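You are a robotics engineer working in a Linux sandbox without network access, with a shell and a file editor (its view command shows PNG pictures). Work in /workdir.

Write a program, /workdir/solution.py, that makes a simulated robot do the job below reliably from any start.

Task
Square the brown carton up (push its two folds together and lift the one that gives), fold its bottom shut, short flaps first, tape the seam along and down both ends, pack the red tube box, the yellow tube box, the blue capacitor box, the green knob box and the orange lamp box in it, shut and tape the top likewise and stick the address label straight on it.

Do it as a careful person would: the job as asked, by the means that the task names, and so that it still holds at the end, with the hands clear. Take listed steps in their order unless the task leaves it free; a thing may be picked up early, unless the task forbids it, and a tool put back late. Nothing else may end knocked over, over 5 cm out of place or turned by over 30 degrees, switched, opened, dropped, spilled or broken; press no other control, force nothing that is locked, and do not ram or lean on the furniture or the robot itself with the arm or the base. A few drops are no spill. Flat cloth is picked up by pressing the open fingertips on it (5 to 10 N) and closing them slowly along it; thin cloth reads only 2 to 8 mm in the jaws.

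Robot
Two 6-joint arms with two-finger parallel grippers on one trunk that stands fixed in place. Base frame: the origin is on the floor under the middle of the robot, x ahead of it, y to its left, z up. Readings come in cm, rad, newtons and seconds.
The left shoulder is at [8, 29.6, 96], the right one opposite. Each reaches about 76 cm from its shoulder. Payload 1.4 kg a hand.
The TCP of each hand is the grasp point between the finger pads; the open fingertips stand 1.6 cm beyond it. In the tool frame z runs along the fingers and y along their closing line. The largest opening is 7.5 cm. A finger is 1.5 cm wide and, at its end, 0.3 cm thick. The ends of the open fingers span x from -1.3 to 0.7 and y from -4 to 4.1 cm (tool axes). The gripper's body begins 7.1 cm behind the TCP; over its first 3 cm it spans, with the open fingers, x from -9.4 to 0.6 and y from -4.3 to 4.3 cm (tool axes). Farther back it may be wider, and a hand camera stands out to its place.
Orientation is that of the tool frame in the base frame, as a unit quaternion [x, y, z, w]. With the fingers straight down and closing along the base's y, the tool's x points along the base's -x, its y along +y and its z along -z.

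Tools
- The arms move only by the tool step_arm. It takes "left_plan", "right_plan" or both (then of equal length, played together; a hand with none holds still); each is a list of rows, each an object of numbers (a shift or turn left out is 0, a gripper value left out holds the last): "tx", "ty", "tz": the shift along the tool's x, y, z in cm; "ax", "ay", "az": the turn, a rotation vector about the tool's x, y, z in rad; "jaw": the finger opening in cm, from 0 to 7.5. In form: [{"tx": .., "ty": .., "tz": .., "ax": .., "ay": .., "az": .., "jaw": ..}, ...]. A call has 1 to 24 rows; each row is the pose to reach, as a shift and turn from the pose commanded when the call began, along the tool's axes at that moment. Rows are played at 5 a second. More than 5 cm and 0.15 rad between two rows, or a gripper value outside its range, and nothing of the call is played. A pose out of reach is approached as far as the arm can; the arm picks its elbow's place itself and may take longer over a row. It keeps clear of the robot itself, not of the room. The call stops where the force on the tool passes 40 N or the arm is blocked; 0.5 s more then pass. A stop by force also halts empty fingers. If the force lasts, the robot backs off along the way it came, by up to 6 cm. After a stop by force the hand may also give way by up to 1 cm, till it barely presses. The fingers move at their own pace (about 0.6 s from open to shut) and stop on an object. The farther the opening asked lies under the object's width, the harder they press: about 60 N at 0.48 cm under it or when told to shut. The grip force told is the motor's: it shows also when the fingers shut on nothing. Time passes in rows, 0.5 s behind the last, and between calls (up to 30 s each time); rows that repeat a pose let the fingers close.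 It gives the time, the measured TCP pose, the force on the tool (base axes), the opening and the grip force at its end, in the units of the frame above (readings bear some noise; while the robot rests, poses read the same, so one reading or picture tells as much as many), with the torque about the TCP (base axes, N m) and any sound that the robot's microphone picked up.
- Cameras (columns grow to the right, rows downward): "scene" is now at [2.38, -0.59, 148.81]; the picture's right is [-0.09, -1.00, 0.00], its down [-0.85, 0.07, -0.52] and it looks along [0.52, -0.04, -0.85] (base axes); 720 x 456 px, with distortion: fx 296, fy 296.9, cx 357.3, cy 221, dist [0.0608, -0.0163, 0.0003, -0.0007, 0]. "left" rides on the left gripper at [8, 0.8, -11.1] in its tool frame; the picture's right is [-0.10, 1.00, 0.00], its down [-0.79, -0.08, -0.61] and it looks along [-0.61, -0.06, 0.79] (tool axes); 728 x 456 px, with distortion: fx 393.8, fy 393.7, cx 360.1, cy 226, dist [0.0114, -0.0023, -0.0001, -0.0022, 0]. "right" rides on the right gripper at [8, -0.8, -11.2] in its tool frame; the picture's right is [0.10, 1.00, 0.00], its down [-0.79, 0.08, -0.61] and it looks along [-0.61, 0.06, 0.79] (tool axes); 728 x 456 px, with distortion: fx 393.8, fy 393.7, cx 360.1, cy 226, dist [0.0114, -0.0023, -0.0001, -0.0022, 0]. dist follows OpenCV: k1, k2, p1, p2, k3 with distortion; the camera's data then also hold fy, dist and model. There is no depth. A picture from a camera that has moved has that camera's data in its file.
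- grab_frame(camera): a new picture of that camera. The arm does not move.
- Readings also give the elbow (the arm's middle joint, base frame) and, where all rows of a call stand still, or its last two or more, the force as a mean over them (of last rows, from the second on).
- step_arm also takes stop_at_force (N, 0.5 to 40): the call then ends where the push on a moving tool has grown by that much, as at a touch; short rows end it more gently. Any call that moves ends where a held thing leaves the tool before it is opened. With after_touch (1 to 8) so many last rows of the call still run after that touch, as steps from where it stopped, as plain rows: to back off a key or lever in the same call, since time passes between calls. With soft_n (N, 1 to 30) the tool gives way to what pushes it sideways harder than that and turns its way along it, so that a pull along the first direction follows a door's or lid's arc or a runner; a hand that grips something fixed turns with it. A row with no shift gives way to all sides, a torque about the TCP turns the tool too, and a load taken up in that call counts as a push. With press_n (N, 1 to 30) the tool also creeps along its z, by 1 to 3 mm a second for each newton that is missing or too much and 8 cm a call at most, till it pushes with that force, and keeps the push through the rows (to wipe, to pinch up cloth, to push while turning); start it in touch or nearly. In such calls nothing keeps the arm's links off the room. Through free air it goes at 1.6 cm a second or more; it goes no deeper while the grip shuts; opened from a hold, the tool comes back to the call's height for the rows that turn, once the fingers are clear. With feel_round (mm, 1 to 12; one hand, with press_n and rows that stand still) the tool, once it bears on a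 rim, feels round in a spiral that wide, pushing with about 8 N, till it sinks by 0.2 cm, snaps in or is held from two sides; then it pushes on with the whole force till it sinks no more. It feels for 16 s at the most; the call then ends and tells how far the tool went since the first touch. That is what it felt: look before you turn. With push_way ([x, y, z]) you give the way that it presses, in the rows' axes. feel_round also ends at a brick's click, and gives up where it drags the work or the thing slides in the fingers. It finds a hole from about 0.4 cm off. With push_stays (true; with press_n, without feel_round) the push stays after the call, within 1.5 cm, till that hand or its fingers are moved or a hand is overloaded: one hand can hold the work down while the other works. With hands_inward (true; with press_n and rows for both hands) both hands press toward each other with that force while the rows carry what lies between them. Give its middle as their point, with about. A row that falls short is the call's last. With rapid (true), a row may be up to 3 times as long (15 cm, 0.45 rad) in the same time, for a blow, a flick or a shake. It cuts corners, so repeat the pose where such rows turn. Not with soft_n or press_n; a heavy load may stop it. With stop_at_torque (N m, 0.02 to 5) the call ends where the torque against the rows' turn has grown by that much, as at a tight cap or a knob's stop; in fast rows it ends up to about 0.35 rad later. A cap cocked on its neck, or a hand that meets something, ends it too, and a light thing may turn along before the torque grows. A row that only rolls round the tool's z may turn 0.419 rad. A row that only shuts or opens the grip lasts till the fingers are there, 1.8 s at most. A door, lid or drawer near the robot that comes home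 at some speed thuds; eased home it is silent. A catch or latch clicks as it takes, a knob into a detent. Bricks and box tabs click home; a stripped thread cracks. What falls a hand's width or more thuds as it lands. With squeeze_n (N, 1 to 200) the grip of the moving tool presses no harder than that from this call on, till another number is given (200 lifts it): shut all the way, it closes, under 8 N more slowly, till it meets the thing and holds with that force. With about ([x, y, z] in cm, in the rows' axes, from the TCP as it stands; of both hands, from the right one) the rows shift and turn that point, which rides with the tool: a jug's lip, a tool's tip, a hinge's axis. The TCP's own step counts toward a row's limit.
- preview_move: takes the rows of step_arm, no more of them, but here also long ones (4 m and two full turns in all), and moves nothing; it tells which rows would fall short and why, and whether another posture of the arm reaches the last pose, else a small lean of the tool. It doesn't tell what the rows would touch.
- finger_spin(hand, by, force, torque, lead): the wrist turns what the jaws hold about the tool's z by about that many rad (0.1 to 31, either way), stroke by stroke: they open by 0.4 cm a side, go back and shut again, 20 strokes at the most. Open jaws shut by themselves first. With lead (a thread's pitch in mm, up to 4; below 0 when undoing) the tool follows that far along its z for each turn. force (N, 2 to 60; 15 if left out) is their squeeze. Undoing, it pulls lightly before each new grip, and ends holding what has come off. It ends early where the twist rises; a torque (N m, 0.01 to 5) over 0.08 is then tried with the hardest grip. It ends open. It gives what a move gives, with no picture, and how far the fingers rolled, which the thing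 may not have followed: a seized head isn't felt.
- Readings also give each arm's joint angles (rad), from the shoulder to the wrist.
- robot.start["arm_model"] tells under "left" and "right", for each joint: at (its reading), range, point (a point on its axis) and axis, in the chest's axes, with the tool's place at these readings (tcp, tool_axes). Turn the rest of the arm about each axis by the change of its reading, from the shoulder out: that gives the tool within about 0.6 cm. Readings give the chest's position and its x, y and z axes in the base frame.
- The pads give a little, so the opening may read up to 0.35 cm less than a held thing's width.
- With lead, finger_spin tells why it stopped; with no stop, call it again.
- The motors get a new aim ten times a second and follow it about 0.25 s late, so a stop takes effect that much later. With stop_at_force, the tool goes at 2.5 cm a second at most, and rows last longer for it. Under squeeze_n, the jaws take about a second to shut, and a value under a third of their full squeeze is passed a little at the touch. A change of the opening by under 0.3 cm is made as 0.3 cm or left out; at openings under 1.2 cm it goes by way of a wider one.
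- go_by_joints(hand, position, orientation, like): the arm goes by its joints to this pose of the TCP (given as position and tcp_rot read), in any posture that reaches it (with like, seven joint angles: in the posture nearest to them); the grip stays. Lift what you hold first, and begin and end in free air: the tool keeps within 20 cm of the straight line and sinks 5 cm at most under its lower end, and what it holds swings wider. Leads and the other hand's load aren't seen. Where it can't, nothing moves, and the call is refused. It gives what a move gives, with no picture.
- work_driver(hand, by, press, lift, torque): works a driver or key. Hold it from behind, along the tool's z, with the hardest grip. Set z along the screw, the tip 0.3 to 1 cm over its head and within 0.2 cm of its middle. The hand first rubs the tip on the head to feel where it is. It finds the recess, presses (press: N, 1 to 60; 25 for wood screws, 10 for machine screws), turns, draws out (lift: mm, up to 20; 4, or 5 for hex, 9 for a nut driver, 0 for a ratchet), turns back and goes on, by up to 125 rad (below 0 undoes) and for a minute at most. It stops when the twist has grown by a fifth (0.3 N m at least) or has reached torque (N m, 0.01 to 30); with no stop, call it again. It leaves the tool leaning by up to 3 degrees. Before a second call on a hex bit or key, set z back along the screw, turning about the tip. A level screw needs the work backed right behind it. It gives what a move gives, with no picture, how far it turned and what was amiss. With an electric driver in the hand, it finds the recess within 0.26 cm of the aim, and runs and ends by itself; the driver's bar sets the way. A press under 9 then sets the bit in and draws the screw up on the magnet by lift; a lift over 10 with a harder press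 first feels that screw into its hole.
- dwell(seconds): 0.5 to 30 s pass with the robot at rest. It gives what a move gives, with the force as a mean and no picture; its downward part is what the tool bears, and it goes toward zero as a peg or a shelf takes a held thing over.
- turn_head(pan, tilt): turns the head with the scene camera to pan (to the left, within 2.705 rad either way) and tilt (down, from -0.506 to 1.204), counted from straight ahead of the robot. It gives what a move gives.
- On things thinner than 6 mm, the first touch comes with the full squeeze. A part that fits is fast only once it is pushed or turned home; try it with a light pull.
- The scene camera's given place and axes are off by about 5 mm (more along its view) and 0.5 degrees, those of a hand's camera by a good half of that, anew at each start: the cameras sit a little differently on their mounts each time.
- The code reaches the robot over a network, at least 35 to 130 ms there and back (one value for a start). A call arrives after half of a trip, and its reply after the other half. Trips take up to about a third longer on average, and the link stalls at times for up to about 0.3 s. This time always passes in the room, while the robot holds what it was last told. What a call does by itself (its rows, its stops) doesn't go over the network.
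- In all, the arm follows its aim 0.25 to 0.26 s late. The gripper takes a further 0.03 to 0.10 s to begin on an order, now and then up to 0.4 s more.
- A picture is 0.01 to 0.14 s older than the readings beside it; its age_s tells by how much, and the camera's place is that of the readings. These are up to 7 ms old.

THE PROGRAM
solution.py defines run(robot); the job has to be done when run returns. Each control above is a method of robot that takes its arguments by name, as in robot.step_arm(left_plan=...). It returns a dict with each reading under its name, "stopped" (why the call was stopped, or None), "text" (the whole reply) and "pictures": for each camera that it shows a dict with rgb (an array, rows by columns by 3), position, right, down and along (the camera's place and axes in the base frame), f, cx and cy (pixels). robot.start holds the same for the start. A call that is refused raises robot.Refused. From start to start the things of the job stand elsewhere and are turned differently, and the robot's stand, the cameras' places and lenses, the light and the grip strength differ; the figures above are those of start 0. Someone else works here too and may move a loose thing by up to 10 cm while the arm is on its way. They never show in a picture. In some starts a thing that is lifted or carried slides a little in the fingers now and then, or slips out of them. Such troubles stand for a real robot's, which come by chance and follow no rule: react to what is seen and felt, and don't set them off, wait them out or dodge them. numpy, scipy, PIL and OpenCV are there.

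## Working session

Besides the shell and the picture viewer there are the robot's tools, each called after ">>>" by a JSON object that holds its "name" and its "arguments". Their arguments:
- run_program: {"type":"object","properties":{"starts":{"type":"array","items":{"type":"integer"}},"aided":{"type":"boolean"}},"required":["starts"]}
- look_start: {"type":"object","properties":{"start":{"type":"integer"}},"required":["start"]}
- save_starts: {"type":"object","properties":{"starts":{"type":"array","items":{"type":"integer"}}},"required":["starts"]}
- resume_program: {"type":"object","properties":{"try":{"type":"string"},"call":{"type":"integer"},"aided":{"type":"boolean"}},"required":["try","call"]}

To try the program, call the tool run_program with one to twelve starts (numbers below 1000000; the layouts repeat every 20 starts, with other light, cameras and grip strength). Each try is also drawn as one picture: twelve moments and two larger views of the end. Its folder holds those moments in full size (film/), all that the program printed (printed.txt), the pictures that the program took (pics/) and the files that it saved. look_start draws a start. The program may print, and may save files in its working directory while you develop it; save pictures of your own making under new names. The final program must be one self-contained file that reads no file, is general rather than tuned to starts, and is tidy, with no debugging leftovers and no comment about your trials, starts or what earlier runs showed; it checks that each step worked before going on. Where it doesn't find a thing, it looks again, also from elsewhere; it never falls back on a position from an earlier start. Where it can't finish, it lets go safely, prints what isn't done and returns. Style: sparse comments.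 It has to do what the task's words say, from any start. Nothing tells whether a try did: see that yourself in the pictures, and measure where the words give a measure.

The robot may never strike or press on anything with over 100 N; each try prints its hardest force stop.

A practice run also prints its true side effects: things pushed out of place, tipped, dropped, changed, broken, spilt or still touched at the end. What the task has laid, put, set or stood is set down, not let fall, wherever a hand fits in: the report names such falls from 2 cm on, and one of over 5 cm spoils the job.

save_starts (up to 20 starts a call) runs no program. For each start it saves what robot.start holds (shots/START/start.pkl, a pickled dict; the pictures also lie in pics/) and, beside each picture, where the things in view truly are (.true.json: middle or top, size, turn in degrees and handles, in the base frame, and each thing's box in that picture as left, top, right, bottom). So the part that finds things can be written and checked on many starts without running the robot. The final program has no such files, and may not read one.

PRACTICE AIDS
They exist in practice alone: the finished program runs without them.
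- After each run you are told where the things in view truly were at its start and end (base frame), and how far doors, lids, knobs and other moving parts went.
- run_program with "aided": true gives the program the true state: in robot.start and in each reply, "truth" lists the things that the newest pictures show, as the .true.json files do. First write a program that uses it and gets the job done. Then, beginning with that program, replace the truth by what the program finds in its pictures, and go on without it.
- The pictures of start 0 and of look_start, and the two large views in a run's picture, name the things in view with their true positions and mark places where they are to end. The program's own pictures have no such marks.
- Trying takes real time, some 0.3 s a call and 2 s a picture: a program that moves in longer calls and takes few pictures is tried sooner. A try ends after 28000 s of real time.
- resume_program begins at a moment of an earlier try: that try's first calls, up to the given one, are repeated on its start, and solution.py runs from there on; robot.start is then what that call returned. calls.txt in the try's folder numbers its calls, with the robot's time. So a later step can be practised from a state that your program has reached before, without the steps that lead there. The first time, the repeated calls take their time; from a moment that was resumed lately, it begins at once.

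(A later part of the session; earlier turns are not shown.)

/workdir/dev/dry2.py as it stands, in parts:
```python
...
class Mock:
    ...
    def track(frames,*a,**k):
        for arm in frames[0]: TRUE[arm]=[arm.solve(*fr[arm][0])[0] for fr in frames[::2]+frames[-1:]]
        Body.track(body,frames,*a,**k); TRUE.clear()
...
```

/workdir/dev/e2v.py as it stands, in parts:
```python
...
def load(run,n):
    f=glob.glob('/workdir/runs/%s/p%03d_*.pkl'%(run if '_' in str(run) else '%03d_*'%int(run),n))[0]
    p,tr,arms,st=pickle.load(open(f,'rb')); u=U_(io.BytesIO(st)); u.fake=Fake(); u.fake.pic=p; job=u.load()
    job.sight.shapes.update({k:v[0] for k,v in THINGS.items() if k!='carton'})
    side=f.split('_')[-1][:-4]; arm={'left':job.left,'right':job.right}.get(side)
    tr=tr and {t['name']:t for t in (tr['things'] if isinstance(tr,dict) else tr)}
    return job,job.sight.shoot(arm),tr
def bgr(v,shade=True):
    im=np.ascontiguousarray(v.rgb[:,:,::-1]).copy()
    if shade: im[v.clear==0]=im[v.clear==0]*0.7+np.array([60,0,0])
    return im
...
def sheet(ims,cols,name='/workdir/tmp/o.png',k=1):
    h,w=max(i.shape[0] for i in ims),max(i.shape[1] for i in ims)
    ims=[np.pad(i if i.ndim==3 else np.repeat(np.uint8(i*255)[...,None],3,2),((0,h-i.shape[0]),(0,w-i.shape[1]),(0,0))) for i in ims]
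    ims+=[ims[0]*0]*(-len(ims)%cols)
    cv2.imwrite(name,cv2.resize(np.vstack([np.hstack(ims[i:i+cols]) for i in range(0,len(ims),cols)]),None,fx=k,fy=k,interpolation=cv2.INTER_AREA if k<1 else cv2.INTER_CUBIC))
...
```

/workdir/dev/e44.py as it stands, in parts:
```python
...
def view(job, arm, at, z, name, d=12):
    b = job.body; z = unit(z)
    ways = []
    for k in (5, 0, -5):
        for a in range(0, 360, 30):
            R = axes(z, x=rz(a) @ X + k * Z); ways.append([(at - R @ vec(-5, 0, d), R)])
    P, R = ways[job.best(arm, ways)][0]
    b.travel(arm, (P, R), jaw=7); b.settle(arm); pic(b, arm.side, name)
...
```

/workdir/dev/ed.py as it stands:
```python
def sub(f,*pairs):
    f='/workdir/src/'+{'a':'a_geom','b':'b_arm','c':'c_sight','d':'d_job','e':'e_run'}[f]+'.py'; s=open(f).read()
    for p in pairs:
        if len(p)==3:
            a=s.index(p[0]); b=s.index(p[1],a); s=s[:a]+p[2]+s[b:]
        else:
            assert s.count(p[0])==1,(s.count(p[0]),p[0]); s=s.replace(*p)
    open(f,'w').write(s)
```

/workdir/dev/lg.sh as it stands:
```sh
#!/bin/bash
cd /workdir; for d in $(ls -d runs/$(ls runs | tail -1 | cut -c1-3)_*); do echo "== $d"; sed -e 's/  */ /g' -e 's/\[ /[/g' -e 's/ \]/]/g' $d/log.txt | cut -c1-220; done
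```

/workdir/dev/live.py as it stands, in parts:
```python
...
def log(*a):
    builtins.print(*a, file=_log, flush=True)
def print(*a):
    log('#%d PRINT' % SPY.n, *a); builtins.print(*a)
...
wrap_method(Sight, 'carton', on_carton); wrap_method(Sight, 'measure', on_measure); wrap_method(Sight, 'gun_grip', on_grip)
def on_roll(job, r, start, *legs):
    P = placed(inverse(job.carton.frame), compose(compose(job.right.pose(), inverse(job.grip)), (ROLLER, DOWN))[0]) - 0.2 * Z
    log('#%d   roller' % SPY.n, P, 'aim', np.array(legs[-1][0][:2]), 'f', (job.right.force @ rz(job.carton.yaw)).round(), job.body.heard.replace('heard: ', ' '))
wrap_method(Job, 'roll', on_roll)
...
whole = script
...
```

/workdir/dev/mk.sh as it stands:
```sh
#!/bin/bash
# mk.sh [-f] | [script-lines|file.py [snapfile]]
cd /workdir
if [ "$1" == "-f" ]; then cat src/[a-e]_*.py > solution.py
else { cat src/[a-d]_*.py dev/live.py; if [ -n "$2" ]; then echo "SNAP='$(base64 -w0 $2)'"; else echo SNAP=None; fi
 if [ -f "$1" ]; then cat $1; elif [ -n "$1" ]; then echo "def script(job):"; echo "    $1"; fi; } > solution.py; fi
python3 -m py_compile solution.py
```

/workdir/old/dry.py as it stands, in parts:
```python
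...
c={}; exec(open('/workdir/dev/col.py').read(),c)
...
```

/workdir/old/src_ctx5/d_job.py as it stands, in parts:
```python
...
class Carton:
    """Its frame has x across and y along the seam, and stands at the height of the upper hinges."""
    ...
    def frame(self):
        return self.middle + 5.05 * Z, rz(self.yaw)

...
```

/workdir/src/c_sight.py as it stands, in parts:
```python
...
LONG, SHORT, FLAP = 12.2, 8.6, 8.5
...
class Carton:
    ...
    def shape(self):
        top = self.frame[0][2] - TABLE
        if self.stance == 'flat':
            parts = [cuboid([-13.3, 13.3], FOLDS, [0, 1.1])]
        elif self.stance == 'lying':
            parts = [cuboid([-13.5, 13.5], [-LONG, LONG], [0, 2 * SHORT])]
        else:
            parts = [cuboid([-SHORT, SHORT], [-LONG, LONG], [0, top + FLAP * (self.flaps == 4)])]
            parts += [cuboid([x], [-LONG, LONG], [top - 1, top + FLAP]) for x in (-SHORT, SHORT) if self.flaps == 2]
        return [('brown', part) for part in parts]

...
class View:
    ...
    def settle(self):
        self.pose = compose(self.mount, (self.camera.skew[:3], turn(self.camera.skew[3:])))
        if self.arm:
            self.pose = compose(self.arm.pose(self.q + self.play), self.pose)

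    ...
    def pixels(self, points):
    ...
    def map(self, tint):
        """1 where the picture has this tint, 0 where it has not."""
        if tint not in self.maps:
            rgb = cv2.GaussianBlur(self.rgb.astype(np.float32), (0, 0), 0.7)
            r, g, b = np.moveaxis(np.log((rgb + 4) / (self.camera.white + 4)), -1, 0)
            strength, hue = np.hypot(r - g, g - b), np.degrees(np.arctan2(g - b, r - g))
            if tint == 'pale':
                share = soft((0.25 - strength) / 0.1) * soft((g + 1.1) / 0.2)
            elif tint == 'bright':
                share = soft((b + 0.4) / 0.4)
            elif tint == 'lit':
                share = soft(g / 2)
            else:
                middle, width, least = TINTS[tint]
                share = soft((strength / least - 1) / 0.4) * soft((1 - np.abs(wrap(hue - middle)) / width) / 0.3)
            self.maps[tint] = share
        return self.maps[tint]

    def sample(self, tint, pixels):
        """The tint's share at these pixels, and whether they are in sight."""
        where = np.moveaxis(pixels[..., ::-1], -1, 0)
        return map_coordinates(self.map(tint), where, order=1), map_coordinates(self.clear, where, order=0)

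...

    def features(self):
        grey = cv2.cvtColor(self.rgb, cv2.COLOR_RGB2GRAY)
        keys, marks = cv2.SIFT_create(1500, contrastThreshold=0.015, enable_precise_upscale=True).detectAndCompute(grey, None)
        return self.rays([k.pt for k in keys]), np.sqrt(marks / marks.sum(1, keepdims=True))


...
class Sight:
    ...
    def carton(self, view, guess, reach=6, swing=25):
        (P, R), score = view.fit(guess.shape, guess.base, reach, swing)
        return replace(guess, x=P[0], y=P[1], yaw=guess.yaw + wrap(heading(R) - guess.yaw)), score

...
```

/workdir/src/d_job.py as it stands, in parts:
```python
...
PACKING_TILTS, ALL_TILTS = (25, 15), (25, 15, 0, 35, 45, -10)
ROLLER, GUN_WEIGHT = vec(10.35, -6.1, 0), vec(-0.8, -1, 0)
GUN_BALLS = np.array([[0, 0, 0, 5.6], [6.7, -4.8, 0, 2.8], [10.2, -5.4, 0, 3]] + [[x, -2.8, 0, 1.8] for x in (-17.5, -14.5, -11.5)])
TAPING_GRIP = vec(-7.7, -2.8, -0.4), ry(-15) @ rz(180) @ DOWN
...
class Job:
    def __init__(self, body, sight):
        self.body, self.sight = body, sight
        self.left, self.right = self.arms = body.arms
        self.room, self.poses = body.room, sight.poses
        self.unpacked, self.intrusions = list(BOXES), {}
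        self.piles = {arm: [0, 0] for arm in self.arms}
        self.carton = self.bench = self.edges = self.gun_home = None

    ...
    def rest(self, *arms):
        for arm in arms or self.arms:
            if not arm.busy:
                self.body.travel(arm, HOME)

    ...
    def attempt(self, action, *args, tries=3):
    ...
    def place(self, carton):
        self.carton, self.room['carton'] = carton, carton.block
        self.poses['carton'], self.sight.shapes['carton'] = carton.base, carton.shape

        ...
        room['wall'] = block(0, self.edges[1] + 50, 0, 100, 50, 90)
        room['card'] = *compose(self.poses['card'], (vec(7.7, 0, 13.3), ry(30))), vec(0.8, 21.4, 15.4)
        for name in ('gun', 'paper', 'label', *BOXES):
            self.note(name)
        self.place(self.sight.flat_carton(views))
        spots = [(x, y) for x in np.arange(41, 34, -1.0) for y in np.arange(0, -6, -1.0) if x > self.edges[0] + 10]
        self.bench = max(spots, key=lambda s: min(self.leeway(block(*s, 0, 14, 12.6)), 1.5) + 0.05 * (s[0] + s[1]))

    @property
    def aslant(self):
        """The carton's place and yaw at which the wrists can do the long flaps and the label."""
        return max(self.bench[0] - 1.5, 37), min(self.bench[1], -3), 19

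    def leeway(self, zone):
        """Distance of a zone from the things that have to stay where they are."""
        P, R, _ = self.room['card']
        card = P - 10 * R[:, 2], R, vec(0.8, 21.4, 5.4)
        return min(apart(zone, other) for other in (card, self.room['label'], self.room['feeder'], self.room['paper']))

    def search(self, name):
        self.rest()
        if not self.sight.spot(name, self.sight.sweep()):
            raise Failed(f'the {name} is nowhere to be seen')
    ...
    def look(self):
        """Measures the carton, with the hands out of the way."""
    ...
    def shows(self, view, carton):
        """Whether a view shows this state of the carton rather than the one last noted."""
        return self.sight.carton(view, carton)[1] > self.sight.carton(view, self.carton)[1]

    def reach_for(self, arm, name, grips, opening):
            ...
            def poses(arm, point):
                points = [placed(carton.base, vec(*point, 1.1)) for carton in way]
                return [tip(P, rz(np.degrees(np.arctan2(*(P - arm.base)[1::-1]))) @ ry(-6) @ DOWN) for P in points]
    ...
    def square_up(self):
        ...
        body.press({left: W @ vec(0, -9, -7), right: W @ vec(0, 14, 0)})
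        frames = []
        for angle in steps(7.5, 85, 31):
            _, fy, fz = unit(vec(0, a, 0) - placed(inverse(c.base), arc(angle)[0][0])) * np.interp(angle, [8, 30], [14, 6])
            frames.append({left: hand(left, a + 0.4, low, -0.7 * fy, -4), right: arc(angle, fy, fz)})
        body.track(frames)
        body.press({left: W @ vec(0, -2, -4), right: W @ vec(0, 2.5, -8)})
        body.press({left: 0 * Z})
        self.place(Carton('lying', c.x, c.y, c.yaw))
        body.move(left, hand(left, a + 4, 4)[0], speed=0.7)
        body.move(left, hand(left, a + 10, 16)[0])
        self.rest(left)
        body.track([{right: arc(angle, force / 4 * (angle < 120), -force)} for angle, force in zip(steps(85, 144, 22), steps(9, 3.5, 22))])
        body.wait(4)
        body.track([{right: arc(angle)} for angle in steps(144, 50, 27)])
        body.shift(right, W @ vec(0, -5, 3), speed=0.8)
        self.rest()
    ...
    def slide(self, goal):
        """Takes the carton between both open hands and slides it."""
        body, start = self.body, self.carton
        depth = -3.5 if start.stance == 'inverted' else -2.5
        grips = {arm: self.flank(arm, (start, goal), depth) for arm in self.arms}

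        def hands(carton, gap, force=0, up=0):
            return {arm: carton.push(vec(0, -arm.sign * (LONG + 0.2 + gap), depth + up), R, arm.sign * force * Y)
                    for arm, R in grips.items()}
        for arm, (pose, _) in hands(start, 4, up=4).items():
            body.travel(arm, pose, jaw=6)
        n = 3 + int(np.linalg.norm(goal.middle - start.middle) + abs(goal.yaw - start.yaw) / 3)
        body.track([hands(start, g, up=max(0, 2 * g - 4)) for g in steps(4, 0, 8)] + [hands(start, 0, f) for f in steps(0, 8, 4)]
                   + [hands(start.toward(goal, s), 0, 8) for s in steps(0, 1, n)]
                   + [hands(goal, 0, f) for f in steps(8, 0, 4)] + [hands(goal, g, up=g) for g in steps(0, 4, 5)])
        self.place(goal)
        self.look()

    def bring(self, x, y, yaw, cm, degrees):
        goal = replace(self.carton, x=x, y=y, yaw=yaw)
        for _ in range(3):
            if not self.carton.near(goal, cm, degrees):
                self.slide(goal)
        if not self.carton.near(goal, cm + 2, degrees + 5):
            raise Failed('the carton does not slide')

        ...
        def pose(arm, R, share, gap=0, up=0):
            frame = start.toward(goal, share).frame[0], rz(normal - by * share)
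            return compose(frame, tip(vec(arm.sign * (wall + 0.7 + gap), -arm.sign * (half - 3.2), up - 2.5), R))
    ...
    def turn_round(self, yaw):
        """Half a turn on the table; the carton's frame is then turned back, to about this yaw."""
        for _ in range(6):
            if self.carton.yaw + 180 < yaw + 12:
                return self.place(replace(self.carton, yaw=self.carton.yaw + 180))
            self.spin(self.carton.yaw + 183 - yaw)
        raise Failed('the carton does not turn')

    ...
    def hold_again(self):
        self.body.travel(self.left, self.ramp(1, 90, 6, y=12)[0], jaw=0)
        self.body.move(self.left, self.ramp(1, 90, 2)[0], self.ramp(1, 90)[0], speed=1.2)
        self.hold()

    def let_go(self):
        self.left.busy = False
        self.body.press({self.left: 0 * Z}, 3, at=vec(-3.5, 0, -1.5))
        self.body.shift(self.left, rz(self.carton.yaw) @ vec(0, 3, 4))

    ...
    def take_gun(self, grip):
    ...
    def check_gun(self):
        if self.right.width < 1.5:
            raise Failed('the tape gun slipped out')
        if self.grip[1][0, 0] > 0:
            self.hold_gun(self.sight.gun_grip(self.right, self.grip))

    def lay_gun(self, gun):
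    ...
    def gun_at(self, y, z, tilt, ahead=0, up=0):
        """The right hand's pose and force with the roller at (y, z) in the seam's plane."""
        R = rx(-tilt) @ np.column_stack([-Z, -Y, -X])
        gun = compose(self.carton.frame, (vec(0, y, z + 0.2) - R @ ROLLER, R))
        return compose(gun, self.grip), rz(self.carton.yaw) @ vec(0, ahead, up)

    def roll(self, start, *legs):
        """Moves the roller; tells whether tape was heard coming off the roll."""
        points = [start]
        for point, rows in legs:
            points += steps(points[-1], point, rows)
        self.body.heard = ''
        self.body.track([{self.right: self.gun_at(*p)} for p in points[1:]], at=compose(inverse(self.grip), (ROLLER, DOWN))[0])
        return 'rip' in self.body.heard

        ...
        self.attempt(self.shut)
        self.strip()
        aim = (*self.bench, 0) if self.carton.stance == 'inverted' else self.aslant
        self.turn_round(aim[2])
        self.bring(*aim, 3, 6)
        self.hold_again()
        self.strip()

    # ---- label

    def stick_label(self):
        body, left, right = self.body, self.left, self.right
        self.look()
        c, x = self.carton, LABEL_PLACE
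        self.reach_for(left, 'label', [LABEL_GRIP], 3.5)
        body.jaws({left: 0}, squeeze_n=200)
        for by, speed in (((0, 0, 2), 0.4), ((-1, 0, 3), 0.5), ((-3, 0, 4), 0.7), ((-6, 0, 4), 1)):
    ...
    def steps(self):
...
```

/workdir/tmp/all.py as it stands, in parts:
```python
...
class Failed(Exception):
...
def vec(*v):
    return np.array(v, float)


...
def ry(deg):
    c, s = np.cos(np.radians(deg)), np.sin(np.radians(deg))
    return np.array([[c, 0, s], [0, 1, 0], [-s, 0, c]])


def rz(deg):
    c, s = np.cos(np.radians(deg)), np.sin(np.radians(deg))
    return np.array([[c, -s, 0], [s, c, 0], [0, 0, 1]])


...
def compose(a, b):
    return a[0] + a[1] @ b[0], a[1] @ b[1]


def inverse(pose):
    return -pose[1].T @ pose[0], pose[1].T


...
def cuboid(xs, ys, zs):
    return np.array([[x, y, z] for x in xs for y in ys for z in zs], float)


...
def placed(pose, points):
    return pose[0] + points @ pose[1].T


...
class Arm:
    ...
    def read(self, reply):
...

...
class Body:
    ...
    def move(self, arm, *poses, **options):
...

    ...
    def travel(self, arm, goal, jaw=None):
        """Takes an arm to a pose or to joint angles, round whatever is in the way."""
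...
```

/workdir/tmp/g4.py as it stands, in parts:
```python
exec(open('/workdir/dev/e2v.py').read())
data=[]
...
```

```bash
cd /workdir && python3 - <<'E'
exec(open('dev/ed.py').read())
sub('c',("""            parts = [cuboid([-13.5, 13.5], [-LONG, LONG], [0, 2 * SHORT])]""","""            parts = [cuboid([-13.5 if self.flaps else -5.1, 13.5], [-LONG, LONG], [0, 2 * SHORT])]"""),
("""    @property
    def shape(self):""","""    @property
    def seam(self):
        \"\"\"The frame of the side that is being shut, which faces the robot when the carton lies.\"\"\"
        return compose((self.middle, rz(self.yaw) @ ry(-90 * (self.stance == 'lying'))), (5.05 * Z, np.eye(3)))

    @property
    def shape(self):"""),
("""            elif tint == 'lit':""","""            elif tint == 'vivid':
                share = strength
            elif tint == 'lit':"""),
("""    def features(self):""","""    def taped(self, carton, ys):
        \"\"\"For places along the seam, whether tape shows on both flaps.\"\"\"
        points = placed(carton.seam, cuboid([-0.9, 0.9, -4.5, 4.5], ys, [0.2])).reshape(2, 2, -1, 3)
        seam, flaps = self.sample('vivid', self.pixels(points))[0]
        return seam.min(0) / flaps.mean(0)

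    def features(self):"""))
E
python3 - <<'E'
exec(open('/workdir/dev/e2v.py').read())
np.set_printoptions(precision=2,linewidth=200)
for run,n,st in (('065_start3',303,'inverted'),('065_start3',390,'inverted'),('065_start3',405,'lying'),('065_start3',405,'inverted'),('065_start3',390,'lying'),('065_start3',419,'lying'),('065_start3',419,'inverted'),('065_start3',433,'lying'),('064_start3',262,'inverted')):
    j,v,t=load(run,n); c,s=j.sight.carton(v,replace(j.carton,stance=st,flaps=0),8,20)
    print(n,st,round(s,2),round(c.x,1),v.taped(c,np.arange(-11.5,12,1.5)))
E
```

```text
303 inverted 0.78 39.6 [0.96 1.51 3.08 2.87 2.88 2.83 2.66 2.6  2.53 2.31 2.32 2.14 1.02 0.93 1.02 0.98]
390 inverted 0.86 40.0 [0.96 0.94 1.03 2.74 2.69 2.49 2.5  2.36 2.25 2.1  2.07 1.9  1.77 1.67 1.56 0.92]
405 lying 0.88 41.1 [0.99 1.03 1.11 2.11 2.16 1.89 1.8  1.94 1.44 1.54 1.56 1.38 1.5  1.54 1.92 0.89]
405 inverted 0.77 44.7 [0.94 0.91 0.93 0.93 0.87 0.97 0.9  0.95 0.95 0.94 0.98 0.96 0.97 1.03 0.94 1.01]
390 lying 0.83 36.5 [0.9  0.89 0.95 0.83 0.98 0.93 0.86 0.84 0.9  0.81 0.98 1.   0.96 1.02 0.93 0.99]
419 lying 0.86 42.2 [1.   1.   0.96 0.98 0.89 1.07 0.83 0.76 0.92 0.99 1.08 0.98 0.96 1.06 1.02 0.91]
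419 inverted 0.82 45.8 [1.08 0.8  1.3  1.58 1.3  0.65 0.59 0.43 0.7  0.73 1.43 1.18 1.37 1.08 0.78 0.83]
433 lying 0.78 40.8 [1.53 1.69 0.69 0.52 0.82 0.85 0.99 0.98 1.05 1.   0.96 0.95 0.98 1.02 0.99 1.07]
262 inverted 0.66 39.5 [0.95 0.86 0.9  0.84 0.92 0.89 0.85 0.87 0.89 0.89 0.89 0.9  0.87 0.1  0.08 0.13]
```

```bash
cd /workdir && python3 - <<'E'
exec(open('dev/ed.py').read())
sub('c',("return seam.min(0) / flaps.mean(0)","return seam.min(0) > 1.25 * flaps.mean(0)"))
sub('d',("vec(10.35, -6.1, 0), vec(-0.8","vec(10.7, -6.1, 0), vec(-0.8"),
("""        return self.sight.carton(view, carton)[1] > self.sight.carton(view, self.carton)[1]
""","""        found, score = self.sight.carton(view, carton)
        if carton.stance != 'flat' and not carton.flaps:
            return view.taped(found, range(-8, 9, 2)).mean() > 0.5
        return score > self.sight.carton(view, self.carton)[1]
"""),
("self.place(Carton('lying', c.x, c.y, c.yaw))","self.place(Carton('lying', c.x, c.y, c.yaw, 4))"),
("    def roll(self, start, *legs):","    # ---- label",'''    def roll(self, *legs):
        """Moves the roller on to each (y, z, tilt, push ahead, push up) in so many rows; tells whether tape was heard."""
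        points = [self.roller]
        for *point, rows in legs:
            points += steps(points[-1], point, rows)
        self.body.heard, self.roller = '', points[-1]
        self.body.track([{self.right: self.gun_at(*p)} for p in points[1:]], at=placed(inverse(self.grip), ROLLER))
        return 'rip' in self.body.heard

    def strip(self, end):
        """Tape from halfway up the right end, over the edge and past the middle of the seam, which the left hand holds."""
        body, arm, wall = self.body, self.right, -LONG - 1.2
        if not self.left.busy:
            self.hold_again()
        self.take_gun(TAPING_GRIP)
        body.travel(arm, self.gun_at(wall - 5, -4, 0)[0])
        self.check_gun()
        self.roller = wall - 1.5, -5.5, 5, 0, 0
        body.move(arm, self.gun_at(*self.roller)[0], speed=1)
        body.settle(arm)
        if not self.roll((wall, -5.5, 5, 0, 0, 4), (wall, -5.5, 5, 7.5, 0, 6), (wall, -5, 5, 7, 1, 2), (wall, -1.1, 5, 6.5, 1, 7)):
            raise Failed('the tape does not take on the end')
        # The tape bridges the edge only if the roller comes down again within about 3 cm of it.
        self.roll((wall, -0.7, 5, 1, 0, 4), (wall, 2.3, 5, 0, 0, 5), (-10.1, 2.2, 10, 0, 0, 5),
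                  (-10.1, 1.2, 10, 0, -2, 3), (-10.1, 1.2, 10, 0, -8.5, 4))
        if placed(compose(arm.pose(), inverse(self.grip)), ROLLER)[2] < self.carton.frame[0][2]:
            raise Failed('the roller did not get over the edge')
        if not self.roll((-8.6, 1.2, 12, 1.3, -8.5, 3), (0, 1.2, 15, 1.3, -8.5, 14)):
            raise Failed('the tape does not take on the seam')
        self.let_go()
        self.rest(self.left)
        self.roll((3.5, 1.2, 15, 1.3, -8.5, 6), (3.5, 1.2, 15, 0, 0, 4), (3.5, 4, 10, 0, 0, 3), (-10, 12, 0, 0, 0, 8))
        self.lay_gun(self.poses['gun'])
        if not self.look().taped(self.carton, range(-11, end + 1)).all():
            raise Failed('the tape has a gap')

    def seal(self):
        """Shuts the flaps and tapes the seam from both ends."""
        self.attempt(self.bend_short_flaps)
        self.attempt(self.shut)
        self.attempt(self.strip, 0)
        aim = (*self.bench, 0) if self.carton.stance == 'inverted' else self.aslant
        self.turn_round(aim[2])
        self.bring(*aim, 3, 6)
        self.attempt(self.strip, 10)

'''))
s=open('dev/live.py').read()
s=s.replace("def on_roll(job, r, start, *legs):","def on_roll(job, r, *legs):").replace("np.array(legs[-1][0][:2])","np.array(legs[-1][:2])")
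open('dev/live.py','w').write(s)
E
sed -i 's/self.carton = self.bench = self.edges = self.gun_home = None/self.carton = self.bench = self.edges = self.gun_home = self.roller = None/' src/d_job.py
cat > dev/x2.py <<'E'
def script(job):
    job.attempt(job.strip, 0)
    job.turn_round(0); job.bring(*job.bench, 0, 3, 6); job.attempt(job.strip, 10)
    whole(job, 5)
E
dev/mk.sh dev/x2.py runs/064_start3/snap_262_strip.pkl
```

```text
(no output)
```

>>> {"name": "resume_program", "arguments": {"try": "064_start3", "call": 262, "aided": true}}

```text
start 3: the program ran to its end; ended at 2101 s after 535 calls; force stops 0; side effects: none; picture: runs/067_start3/film.png
truly, at the start (base frame, cm): brown carton middle [41.1, 4.6, 74.2], turned -90.0 degrees; red tube box middle [44.5, 25.8, 76.0], turned 160.0 degrees; brown carton inside top [36.6, 4.6, 82.8], turned -90.0 degrees; yellow tube box middle [54.7, 22.9, 76.0], turned 2.0 degrees; blue capacitor box middle [40.0, 39.2, 75.5], turned -111.0 degrees; green knob box middle [54.8, 40.3, 75.6], turned 112.0 degrees; orange lamp box middle [41.2, -28.0, 75.5], turned 177.0 degrees; address label middle [65.6, 25.6, 81.5], turned -108.0 degrees; brown carton left bottom flap middle [32.1, 8.1, 74.9], turned to 0.0 degrees (shut 90.0, open 0.0); brown carton left wall middle [41.1, 8.1, 74.9], turned to 2.0 degrees (shut 90.0, open 0.0); brown carton front bottom flap middle [31.7, 4.6, 74.2], turned to 0.0 degrees (shut 90.0, open 0.0); brown carton right bottom flap middle [31.9, -15.9, 74.5], turned to -0.0 degrees (shut 90.0, open 0.0); red tape gun middle [53.4, -38.3, 76.9], turned 10.0 degrees; brown carton right wall middle [40.9, -16.0, 74.5], turned to 2.0 degrees (shut 90.0, open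 0.0); brown carton back bottom flap middle [31.6, -12.4, 75.2], turned to 0.0 degrees (shut 90.0, open 0.0); brown carton left top flap middle [50.1, 8.0, 74.9], turned to 0.0 degrees (shut 90.0, open 0.0)
truly, at the end (base frame, cm): green knob box middle [35.2, 4.0, 80.3], turned -161.0 degrees; address label middle [65.6, 25.6, 81.5], turned -108.0 degrees; brown carton right top flap middle [42.6, -8.1, 83.9], turned to 90.0 degrees (shut 90.0, open 0.0); brown carton left top flap middle [38.0, 6.9, 83.9], turned to 90.0 degrees (shut 90.0, open 0.0); brown carton left wall middle [36.4, 11.0, 79.2], turned to 87.7 degrees (shut 90.0, open 0.0); brown carton back top flap middle [36.3, -2.3, 84.3], turned to 90.3 degrees (shut 90.0, open 0.0)
truly, parts that move: brown carton left bottom flap turns from 90 (shut) to 0 (open) degrees: 0 at the start, 0 to 90 on the way, 89.8 at the end; brown carton left wall turns from 90 (shut) to 0 (open) degrees: 2 at the start, 2 to 87.8 on the way, 87.7 at the end; brown carton front bottom flap turns from 90 (shut) to 0 (open) degrees: 0 at the start, 0 to 90.3 on the way, 90.1 at the end; brown carton right bottom flap turns from 90 (shut) to 0 (open) degrees: -0 at the start, -0 to 90 on the way, 89.8 at the end; brown carton right wall turns from 90 (shut) to 0 (open) degrees: 2 at the start, 2 to 87.8 on the way, 87.8 at the end; brown carton back bottom flap turns from 90 (shut) to 0 (open) degrees: 0 at the start, 0 to 90.3 on the way, 90 at the end; brown carton left top flap turns from 90 (shut) to 0 (open) degrees: 0 at the start, 0 to 101.9 on the way, 90 at the end; brown carton back wall turns from 90 (shut) to 0 (open) degrees: 92.2 at the start, 92.2 to 92.3 on the way, 92.3 at the end
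Trying again: the tape has a gap
Trying again: the tape has a gap
Stopped: the tape has a gap
```

```bash
cd /workdir; dev/lg.sh
```

```text
== runs/067_start3
#262 t=667 strip 0
#268 gun right [56.4 -43.5 54.1] 0.52 err [-0. -0.7 0. -0.9] tilt 0
#278 grip [-7.6 -2.8 -0.4] turn [0. -1.4 -0.] 1.00 err [-0.7 -0. 0.] [-12.4 -2.8 -0.2] w 2.18
#282 roller [0.5 -13. -0.8] aim [-13.4 -1.1] f [1. -8. -10.] rip, rip
#283 roller [-0.1 -10.3 1.3] aim [-10.1 1.2] f [4. 1. 7.] rip
#284 roller [0.4 0.5 1.3] aim [0. 1.2] f [-2. -5. 1.] rip, rip, rip
#287 strip/rest:857 heard: rip
#289 roller [0.5 -10.3 11.7] aim [-10 12] f [-6. -0. -11.] rip, snap
#292 grip [-7.7 -2.8 -0.4] turn [0. -1.2 -0.] 1.00 err [-0.5 -0.2 0.2] [-12.6 -2.7 -0.6] w 2.18
#303 carton inverted 0 [39.7 -3.1 21.2] moved [0.2 -0.4 -0.4] 0.79 err [0.4 -0.4 -0.8] z 92.1 tilt 90 bbf=90 fbf=90 lbf=90 lw=88 rbf=90 rtf=-0 rw=88
#303 t=768 turn_round 0
#303 t=768 spin 204.2
#313 carton inverted 0 [40.5 -1.4 -21.3] moved [0.3 -0.1 5.7] 0.92 err [-0.1 -0.4 -0.3] z 92.1 tilt 90 bbf=90 fbf=90 lbf=90 ltf=1 lw=88 rbf=90 rtf=-0 rw=88
#313 t=800 spin 161.7
#323 carton inverted 0 [40.4 -1.1 -22.4] moved [-0.1 0. 4.6] 0.89 err [-0.1 -0.4 -0.4] z 92.1 tilt 90 bbf=90 fbf=90 lbf=90 ltf=1 lw=88 rbf=90 rtf=-0 rw=88
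#323 t=833 spin 160.6
#334 carton inverted 0 [40.9 0.2 -115.9] moved [0.4 0.2 1.1] 0.73 err [-0.5 0.3 0.1] z 92.1 tilt 90 bbf=90 bw=92 fbf=90 lbf=90 lw=88 rbf=90 rw=88
#334 t=874 spin 67.1
#343 carton inverted 0 [39.9 0.2 -175.7] moved [-0.6 0.2 7.3] 0.87 err [0.1 0.5 -0.7] z 92.1 tilt 90 bbf=90 bw=92 fbf=90 lbf=90 lw=88 rbf=90 rtf=-0 rw=88
#343 t=908 strip 10
#353 gun right [56.8 -43.8 53.] 0.52 err [-0.1 -0.8 0. -1.] tilt 0
#363 grip [-7.8 -2.8 -0.4] turn [0. -0.7 0.] 1.00 err [-0.7 0.1 0.3] [-12.5 -2.8 -0.2] w 2.18
#367 roller [0.6 -13. -0.6] aim [-13.4 -1.1] f [1. -7. -11.] rip, rip
#368 roller [-0.2 -10.2 1.3] aim [-10.1 1.2] f [3. 3. 6.] rip
#369 roller [0.3 1.1 1.3] aim [0. 1.2] f [-2. -8. 1.] rip, rip
#374 roller [0.3 -10. 12.4] aim [-10 12] f [-1. 0. -9.] rip, snap
#378 grip [-7.7 -2.8 -0.4] turn [-0. -3.8 -0.] 1.00 err [-0.6 -0.2 0.3] [-12.5 -2.6 -0.9] w 2.18
#389 carton inverted 0 [39.9 0.2 4.9] moved [0. -0.1 0.6] 0.85 err [0.1 0.6 -0.1] z 92.1 tilt 90 bbf=90 bw=92 fbf=90 lbf=90 lw=88 rbf=90 rtf=-0 rw=88
#389 t=1022 stand_upright
#389 t=1022 tumble lying 0 -90
#404 carton lying 0 [41.3 -0.3 1.8] moved [0.3 -0.3 1.8] 0.88 err [0.2 0.1 0.1] z 91.5 tilt 180 fbf=90 ftf=0 lbf=90 ltf=1 lw=88 rbf=90 rtf=-0 rw=88
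#404 carton inverted 0 [44.8 0.1 2.1] moved [4.9 -0. -2.8] 0.76 err [8.2 0.7 0.1] z 82.9 tilt 180 fbf=90 ftf=0 lbf=90 ltf=1 lw=88 rbf=90 rtf=-0 rw=88
#404 t=1079 tumble upright 4 -90
#417 carton upright 4 [40.7 0.1 1.1] moved [-0.3 0.1 1.1] 0.84 err [0.1 0.1 1.1] z 79.2 tilt 90 btf=1 ftf=0 ltf=1 lw=88 rtf=0 rw=88
#417 carton lying 0 [37.2 0.1 1.5] moved [-4.1 0.4 -0.3] 0.87 err [5.2 0.1 1.5] z 79.2 tilt 90 btf=1 ftf=0 ltf=1 lw=88 rtf=0 rw=88
#417 t=1136 pack
#417 t=1136 pack_box red
#422 red left [52. 47. 90.8] 0.99 err [-0.2 0.3 0. -0.2] tilt 0
#438 t=1180 pack_box yellow
#443 yellow left [54.9 23.1 -87.5] 0.98 err [0.1 -0.1 0. 0.5] tilt 0
#458 t=1216 pack_box blue
#463 blue left [43.3 48.2 90.7] 0.96 err [-0.2 0.3 0. -0.3] tilt 0
#479 t=1258 pack_box green
#483 green left [34.2 48. 90.] 0.97 err [-0.2 0.3 0. 0.] tilt 0
#499 t=1300 pack_box orange
#506 orange right [36.1 -46.5 -1.2] 0.95 err [0.2 -0.4 0. -1.2] tilt 0
#525 carton upright 4 [41.1 0.1 0.8] moved [0.4 0. -0.3] 0.84 err [0.2 0.1 0.8] z 79.2 tilt 90 btf=-1 ftf=0 ltf=1 lw=88 rtf=0 rw=88
#525 t=1357 seal
#525 t=1357 bend_short_flaps
#539 carton upright 2 [41.1 0.2 0.2] moved [0. 0.1 -0.6] 0.75 err [0.2 0.2 0.2] z 79.2 tilt 90 btf=-1 ftf=0 ltf=57 lw=88 rtf=68
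#539 carton upright 4 [41.1 0.1 0.5] moved [0. -0.1 -0.3] 0.62 err [0.2 0.1 0.5] z 79.2 tilt 90 btf=-1 ftf=0 ltf=57 lw=88 rtf=68
#539 carton upright 2 [41.1 0.2 0.2] moved [0. 0. 0.] 0.75 err [0.2 0.2 0.2] z 79.2 tilt 90 btf=-1 ftf=0 ltf=57 lw=88 rtf=68
#539 t=1412 shut
#539 t=1412 slide
#552 carton upright 2 [38.4 -3.2 17.] moved [-1.1 -0.2 -2.] 0.79 err [-0.1 0.4 -0.] z 74.8 tilt 90 btf=-1 ftf=0 ltf=57 lw=88 rtf=67 rw=88
#584 carton upright 0 [38.3 -3.7 19.3] moved [-0.2 -0.5 2.3] 0.73 err [-0.2 0.6 0.3] z 79.2 tilt 90 bbf=90 btf=90 bw=92 ftf=90 ltf=90 lw=88 rtf=90 rw=88
#584 t=1534 strip 0
#590 gun right [57.2 -44. 51.6] 0.52 err [-0.1 -0.8 0. -0.4] tilt 0
#600 grip [-7.7 -2.8 -0.4] turn [0. 1.1 0.] 1.00 err [-0.6 -0. 0.] [-12.5 -2.9 0.3] w 2.18
#604 roller [1.2 -13.1 -0.] aim [-13.4 -1.1] f [1. -7. -10.] rip, snap, rip, rip
#605 roller [0.2 -10.2 1.] aim [-10.1 1.2] f [-1. -0. 8.] rip
#606 roller [0.3 0.6 1.1] aim [0. 1.2] f [-2. -6. 2.] rip, rip, rip
#611 roller [0.5 -10.6 12.4] aim [-10 12] f [1. 1. -8.] rip, snap
#615 grip [-7.6 -2.8 -0.4] turn [0. -2.2 0.] 1.00 err [-0.5 -0.1 0.1] [-12.6 -2.7 -0.2] w 2.18
#626 carton upright 0 [38.3 -3.9 19.6] moved [0.1 -0.2 0.3] 0.90 err [-0.1 0.3 0.6] z 79.2 tilt 90 btf=90 ftf=90 ltf=90 rtf=90
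#626 t=1640 turn_round 19
#626 t=1640 spin 183.6
#636 carton upright 0 [39.6 -2.5 -24.7] moved [0.3 -0.2 2.3] 0.85 err [0.1 -0.1 0.3] z 79.2 tilt 90 btf=90 ftf=90 ltf=90 lw=88 rtf=90
#636 t=1673 spin 139.3
#646 carton upright 0 [41. -0.1 -115.9] moved [0.5 -0.1 1.1] 0.89 btf=90 bw=92 ftf=90 ltf=90 rtf=90
#646 t=1714 spin 48.1
#655 carton upright 0 [40.2 -0.4 -160.7] moved [-0.3 -0.4 3.3] 0.91 btf=90 ftf=90 ltf=90 lw=88 rtf=90
#655 t=1744 strip 10
#666 gun right [57.4 -44. 51.4] 0.52 err [-0. -0.8 0. -0.6] tilt 0
#676 grip [-7.4 -2.8 -0.4] turn [0. -3.5 0.] 1.00 err [-0.8 -0.1 0.] [-12.3 -2.8 -0.5] w 2.18
#680 roller [0.6 -12.9 -0.7] aim [-13.4 -1.1] f [1. -7. -10.] rip, snap, rip, rip
#681 roller [0.2 -10.3 1.2] aim [-10.1 1.2] f [-2. -0. 9.] rip
#682 roller [0.3 0.5 1.3] aim [0. 1.2] f [-4. -6. 1.] rip, rip, rip
#687 roller [0.3 -10.3 12.3] aim [-10 12] f [0. 1. -9.] rip, snap
#691 grip [-7.4 -2.8 -0.4] turn [0. -1.9 -0.] 1.00 err [-0.7 -0.1 0.2] [-12.5 -2.7 -0.9] w 2.18
#702 carton upright 0 [40.2 -0.5 19.3] moved [0. -0.1 0.] 0.90 btf=90 ltf=90 lw=88 rtf=90
#702 PRINT Trying again: the tape has a gap
#702 t=1863 recover
#702 t=1863 strip 10
#713 gun right [57.3 -44.1 50.4] 0.52 err [0. -0.8 0. -0.6] tilt 0
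#723 grip [-7.4 -2.8 -0.4] turn [0. -6.5 0.] 1.00 err [-1. -0.1 0.5] [-12.2 -2.8 -1.4] w 2.18
#727 roller [0.7 -12.9 -0.5] aim [-13.4 -1.1] f [1. -6. -11.] rip, snap, rip, rip
#728 roller [-0.1 -10.1 1.3] aim [-10.1 1.2] f [-1. -0. 8.] rip
#729 roller [0.2 0.5 1.4] aim [0. 1.2] f [-3. -6. 2.] rip, rip, rip
#734 roller [0.3 -10.3 12.2] aim [-10 12] f [1. 1. -9.] rip, snap
#738 grip [-7.4 -2.8 -0.4] turn [0. -4.7 0.] 1.00 err [-1. -0.2 0.4] [-12.1 -2.6 -2.1] w 2.18
#749 carton upright 0 [40.2 -0.5 19.3] moved [0. 0. 0.] 0.91 btf=90 ltf=90 lw=88 rtf=90
#749 PRINT Trying again: the tape has a gap
#749 t=1981 recover
#749 t=1981 strip 10
#760 gun right [58.1 -44. 50.5] 0.48 err [0.1 -0.9 0. -1.5] tilt 0
#770 grip [-7.9 -2.8 -0.4] turn [0. 1.3 0.] 1.00 err [-0.5 -0. 0.] [-12.6 -2.8 0.3] w 2.18
#774 roller [1.8 -10.8 1.6] aim [-13.4 -1.1] f [2. -3. -6.] rip, snap, rip
#775 roller [-0.1 -10.2 0.9] aim [-10.1 1.2] f [-0. -0. 8.] rip
#776 roller [-0. 0.8 1.] aim [0. 1.2] f [-4. -5. 1.] rip, rip, rip
#777 seal/strip/let_go:1469 heard: rip
#778 seal/strip/let_go:1470 heard: rip
#781 roller [0.6 -9.8 12.6] aim [-10 12] f [0. 1. -9.] rip, snap
#785 grip [-7.8 -2.8 -0.4] turn [-0. -2.5 0.] 1.00 err [-0.5 -0.3 0.1] [-12.6 -2.6 -0.1] w 2.18
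#796 carton upright 0 [40.3 -0.6 19.6] moved [0. -0.1 0.3] 0.90 btf=90 ltf=90 lw=88 rtf=90
#796 PRINT Stopped: the tape has a gap
script:1780 | script:1769 | seal:1589 | strip:1579
#797 pic scene btf=90 ltf=90 lw=88 rtf=90
END #797 t=2100 real 1712
```

```bash
cd /workdir && python3 - <<'E'
exec(open('dev/e2v.py').read())
np.set_printoptions(precision=2,linewidth=220)
ims=[]
for n in (389,525,626,702):
    j,v,t=load('067_start3',n); im=bgr(v,False)
    c,s=j.sight.carton(v,j.carton)
    ys=np.arange(-11,12)
    pts=placed(c.seam, cuboid([-0.9, 0.9, -4.5, 4.5], ys, [0.2])).reshape(2, 2, -1, 3)
    seam,fl=v.sample('vivid',v.pixels(pts))[0]
    print(n,seam.min(0)/fl.mean(0))
    ims.append(cv2.resize(im[150:340,210:510],(720,456),interpolation=cv2.INTER_CUBIC))
sheet(ims,2)
E
```

```text
389 [3.02 3.03 2.79 2.79 2.69 2.84 2.57 2.45 2.53 2.35 2.34 2.29 2.22 2.08 2.05 2.03 1.88 1.96 1.77 1.67 1.53 1.5  1.42]
525 [0.72 0.71 1.26 1.39 1.44 0.72 1.16 0.85 1.62 1.39 2.36 2.56 2.51 2.57 2.8  2.6  0.96 0.74 0.64 0.61 1.   1.59 0.72]
626 [3.35 3.04 2.89 2.95 3.01 2.82 2.99 2.64 2.77 2.69 2.78 2.44 2.48 2.41 2.25 2.16 1.89 1.22 0.93 0.93 0.95 1.   0.95]
702 [3.11 2.93 2.9  2.78 2.76 2.85 2.8  2.54 2.72 2.54 2.38 2.11 2.13 1.94 1.83 1.75 1.55 1.51 1.38 1.27 1.11 1.04 0.92]
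```

View /workdir/tmp/o.png

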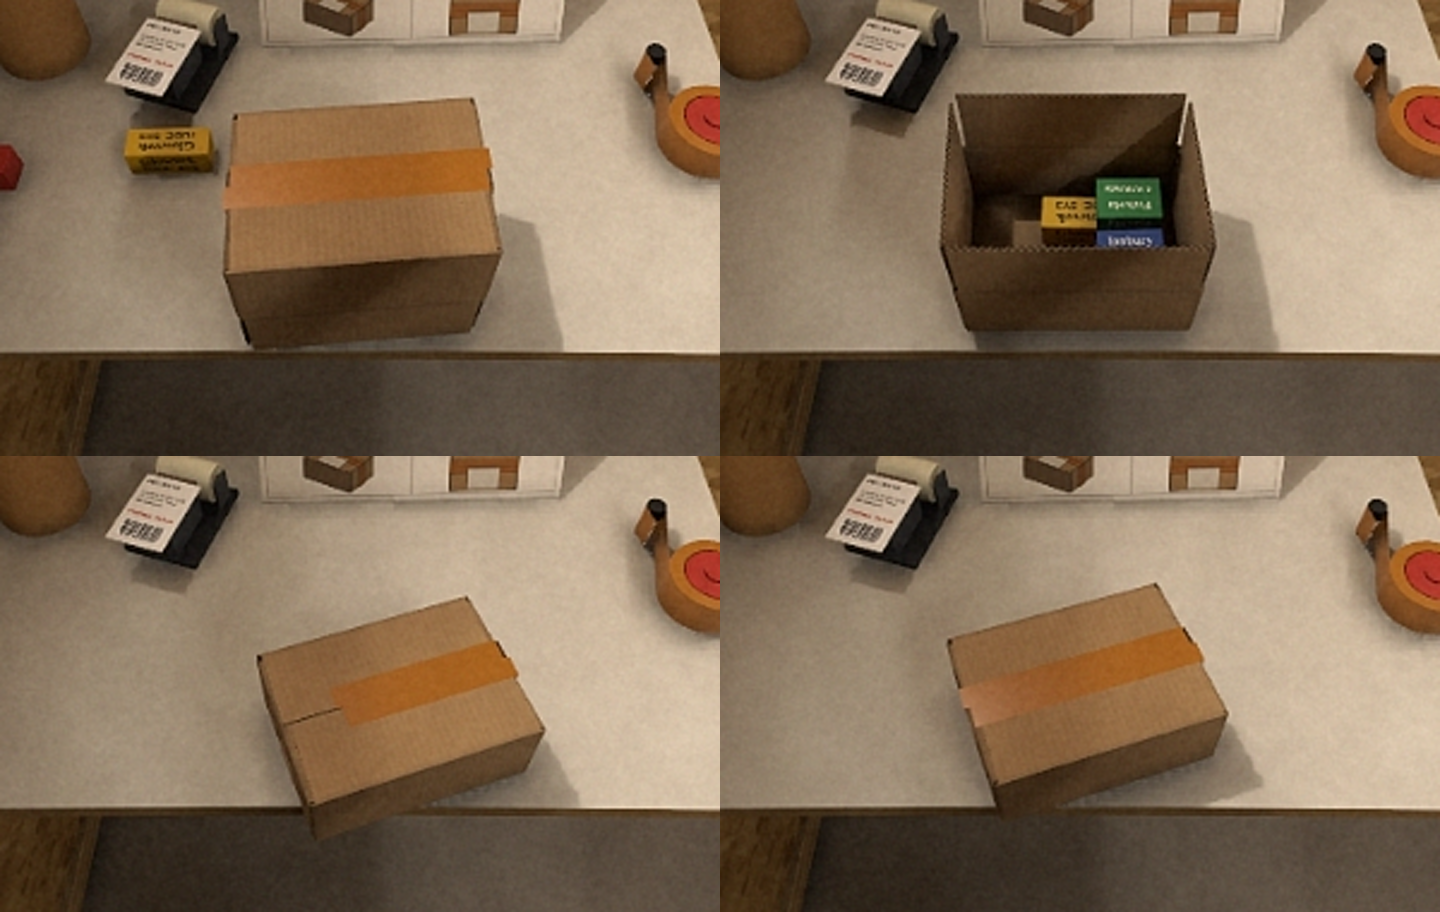

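```bash
cd /workdir && python3 - <<'E'
exec(open('dev/e2v.py').read())
np.set_printoptions(precision=2,linewidth=220)
for run,n,st in (('067_start3',389,0),('067_start3',626,0),('067_start3',702,0),('065_start3',390,0),('065_start3',405,'lying'),('065_start3',405,'inverted'),('065_start3',390,'lying'),('065_start3',419,'lying'),('067_start3',417,'lying'),('064_start3',262,0)):
    j,v,t=load(run,n)
    c,s=j.sight.carton(v,replace(j.carton,stance=st or j.carton.stance,flaps=0),8,20)
    ys=np.arange(-11,12,2)
    px=v.pixels(placed(c.seam, cuboid([-0.9, 0.9, -4.5, 4.5], ys, [0.2])).reshape(2, 2, -1, 3))
    rgb=np.log(cv2.GaussianBlur(v.rgb.astype(np.float32),(0,0),0.7)+4)
    w=np.moveaxis(px[...,::-1],-1,0)
    r,g,b=[map_coordinates(rgb[...,k],w,order=1) for k in range(3)]
    d=lambda m:(m[0]-m[1].mean(0))
    print(n,st,'rg',d(r-g).min(0),'gb',d(g-b).min(0))
E
grep -n "square_up" runs/064_start11/log.txt runs/064_start3/log.txt; sed -n '/square_up/,/turn_bottom_up/p' runs/064_start11/log.txt | cut -c1-170 | sed -e 's/  */ /g'; grep -E "square_up:" runs/064_start11/where.txt | cut -d' ' -f1 | tr '\n' ' ';echo; grep -E "square_up:" runs/064_start3/where.txt | cut -d' ' -f1 | tr '\n' ' '
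```

```text
389 0 rg [0.21 0.2  0.2  0.19 0.19 0.2  0.19 0.18 0.16 0.15 0.13 0.11] gb [0.61 0.55 0.54 0.53 0.5  0.44 0.39 0.33 0.27 0.22 0.13 0.09]
626 0 rg [ 0.24  0.22  0.21  0.22  0.22  0.2   0.21  0.18  0.17 -0.01 -0.01 -0.01] gb [ 0.67  0.58  0.61  0.6   0.53  0.54  0.45  0.38  0.27 -0.02 -0.01 -0.01]
702 0 rg [0.23 0.22 0.22 0.19 0.21 0.2  0.19 0.16 0.14 0.11 0.06 0.04] gb [ 0.6   0.59  0.54  0.56  0.54  0.44  0.35  0.27  0.16  0.09  0.   -0.07]
390 0 rg [-0.01  0.    0.2   0.19  0.2   0.2   0.19  0.18  0.16  0.15  0.13 -0.02] gb [-0.01 -0.03  0.56  0.53  0.49  0.45  0.4   0.33  0.27  0.24  0.14 -0.02]
405 lying rg [-0.02 -0.03  0.17  0.14  0.17  0.17  0.16  0.15  0.17  0.15  0.13 -0.05] gb [-0.04 -0.02  0.35  0.41  0.32  0.33  0.22  0.28  0.1   0.22  0.32 -0.03]
405 inverted rg [-0.01 -0.   -0.01 -0.01 -0.02 -0.    0.   -0.   -0.   -0.    0.01  0.01] gb [-0.02 -0.02 -0.02 -0.02 -0.03 -0.02 -0.03 -0.03 -0.03 -0.02 -0.03 -0.  ]
390 lying rg [-0.03 -0.02 -0.02  0.01 -0.01 -0.03 -0.03  0.   -0.01  0.    0.02 -0.02] gb [-0.   -0.02 -0.08 -0.04 -0.05 -0.07 -0.09  0.03  0.   -0.   -0.11  0.01]
419 lying rg [ 0.01  0.01 -0.01 -0.04 -0.02 -0.02 -0.02 -0.05 -0.01  0.03  0.02 -0.01] gb [-0.01 -0.   -0.01 -0.02 -0.04 -0.12 -0.06  0.03 -0.01 -0.03  0.04 -0.03]
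417 lying rg [-0.01 -0.02 -0.   -0.03 -0.02 -0.04 -0.01 -0.03  0.01  0.01  0.01 -0.02] gb [-0.05  0.02 -0.04 -0.03 -0.06 -0.04 -0.04  0.05 -0.03  0.05 -0.07 -0.  ]
262 0 rg [-0.02 -0.02 -0.02 -0.02 -0.02 -0.02 -0.02 -0.   -0.02 -0.05 -0.2  -0.15] gb [-0.03 -0.05 -0.06 -0.03 -0.04 -0.04 -0.04 -0.03 -0.03 -0.12 -0.32 -0.22]
runs/064_start11/log.txt:3:#64 t=172 square_up
runs/064_start11/log.txt:22:#209 t=487 square_up
runs/064_start3/log.txt:3:#63 t=166 square_up
#64 t=172 square_up
#64 t=172 put_aside yellow
#72 yellow left [ 36.9 39.6 -68.5] 1.00 err [-0.8 0.7 0. 1.5] tilt 0
#86 t=215 put_aside orange
#93 orange right [ 44.1 -36. 76.1] 0.88 err [-0.4 0.4 0. 0.1] tilt 0
#107 t=256 put_aside blue
#113 blue left [ 48.3 36. -81.8] 0.97 err [-0.6 0.6 0. 0.2] tilt 0
#127 t=296 put_aside red
#132 red left [44.7 25.4 -8.7] 1.00 err [-0.2 0.1 0. 0.3] tilt 0
#149 carton flat 0 [43.7 4.2 2.4] moved [0. 0. 0.] 0.80 err [-0.4 0.3 1.4] z 74.2 tilt 0 rbf=-0
#149 t=338 stroke 8
#163 carton flat 0 [40.7 -0.1 -0.8] moved [-0.3 -0.1 -0.8] 0.77 err [-0.5 0.3 1.2] z 74.2 tilt 0 bbf=0 bw=178 rbf=-0 rw=2
#164 carton flat 0 [40.7 -0.1 -0.8] moved [0. 0. 0.] 0.78 err [-0.5 0.3 1.2] z 74.2 tilt 0 bbf=0 bw=178 rbf=-0 rw=2
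#164 t=378 put_aside green
#167 green left [60.8 26.3 2. ] 0.95 err [0.3 0.4 0. 1. ] tilt 0
#209 carton flat 0 [40.7 -1.2 -0.5] moved [-0. -1.1 0.3] 0.77 bbf=0 btf=0 bw=178 rbf=-0 rtf=-0 rw=2
#209 carton lying 0 [40.9 -4.2 -2.3] moved [ 0.2 -4.1 -1.5] 0.30 bbf=0 btf=0 bw=178 rbf=-0 rtf=-0 rw=2
#209 PRINT Trying again: the carton is still flat
#209 t=487 recover
#209 t=487 square_up
#210 carton flat 0 [40.7 -1.1 -0.5] moved [-0. -1. 0.3] 0.77 bbf=0 btf=0 bw=178 rbf=-0 rtf=-0 rw=2
#235 carton flat 0 [42.1 1.5 0.8] moved [1.4 2.6 1.2] 0.33 bbf=0 btf=0 bw=100 lbf=0 lw=80 rbf=-0 rtf=-0 rw=80
#235 carton lying 0 [42.5 -1.7 -2.5] moved [ 1.8 -0.6 -2. ] 0.62 bbf=0 btf=0 bw=100 lbf=0 lw=80 rbf=-0 rtf=-0 rw=80
#236 carton lying 0 [42.5 -1.8 -2.8] moved [ 1.8 -0.7 -2.3] 0.60 bbf=0 btf=0 bw=100 lbf=0 lw=80 rbf=-0 rtf=-0 rw=80
#236 t=556 turn_bottom_up
183 184 185 186 187 188 189 190 191 192 193 194 195 196 197 198 199 200 201 203 204 205 206 207 211 212 213 214 215 216 217 218 219 220 221 222 223 224 225 226 227 229 230 231 232 233 
162 163 164 165 166 167 168 169 170 171 172 173 174 175 176 177 178 179 181 182 183 184 185 
```

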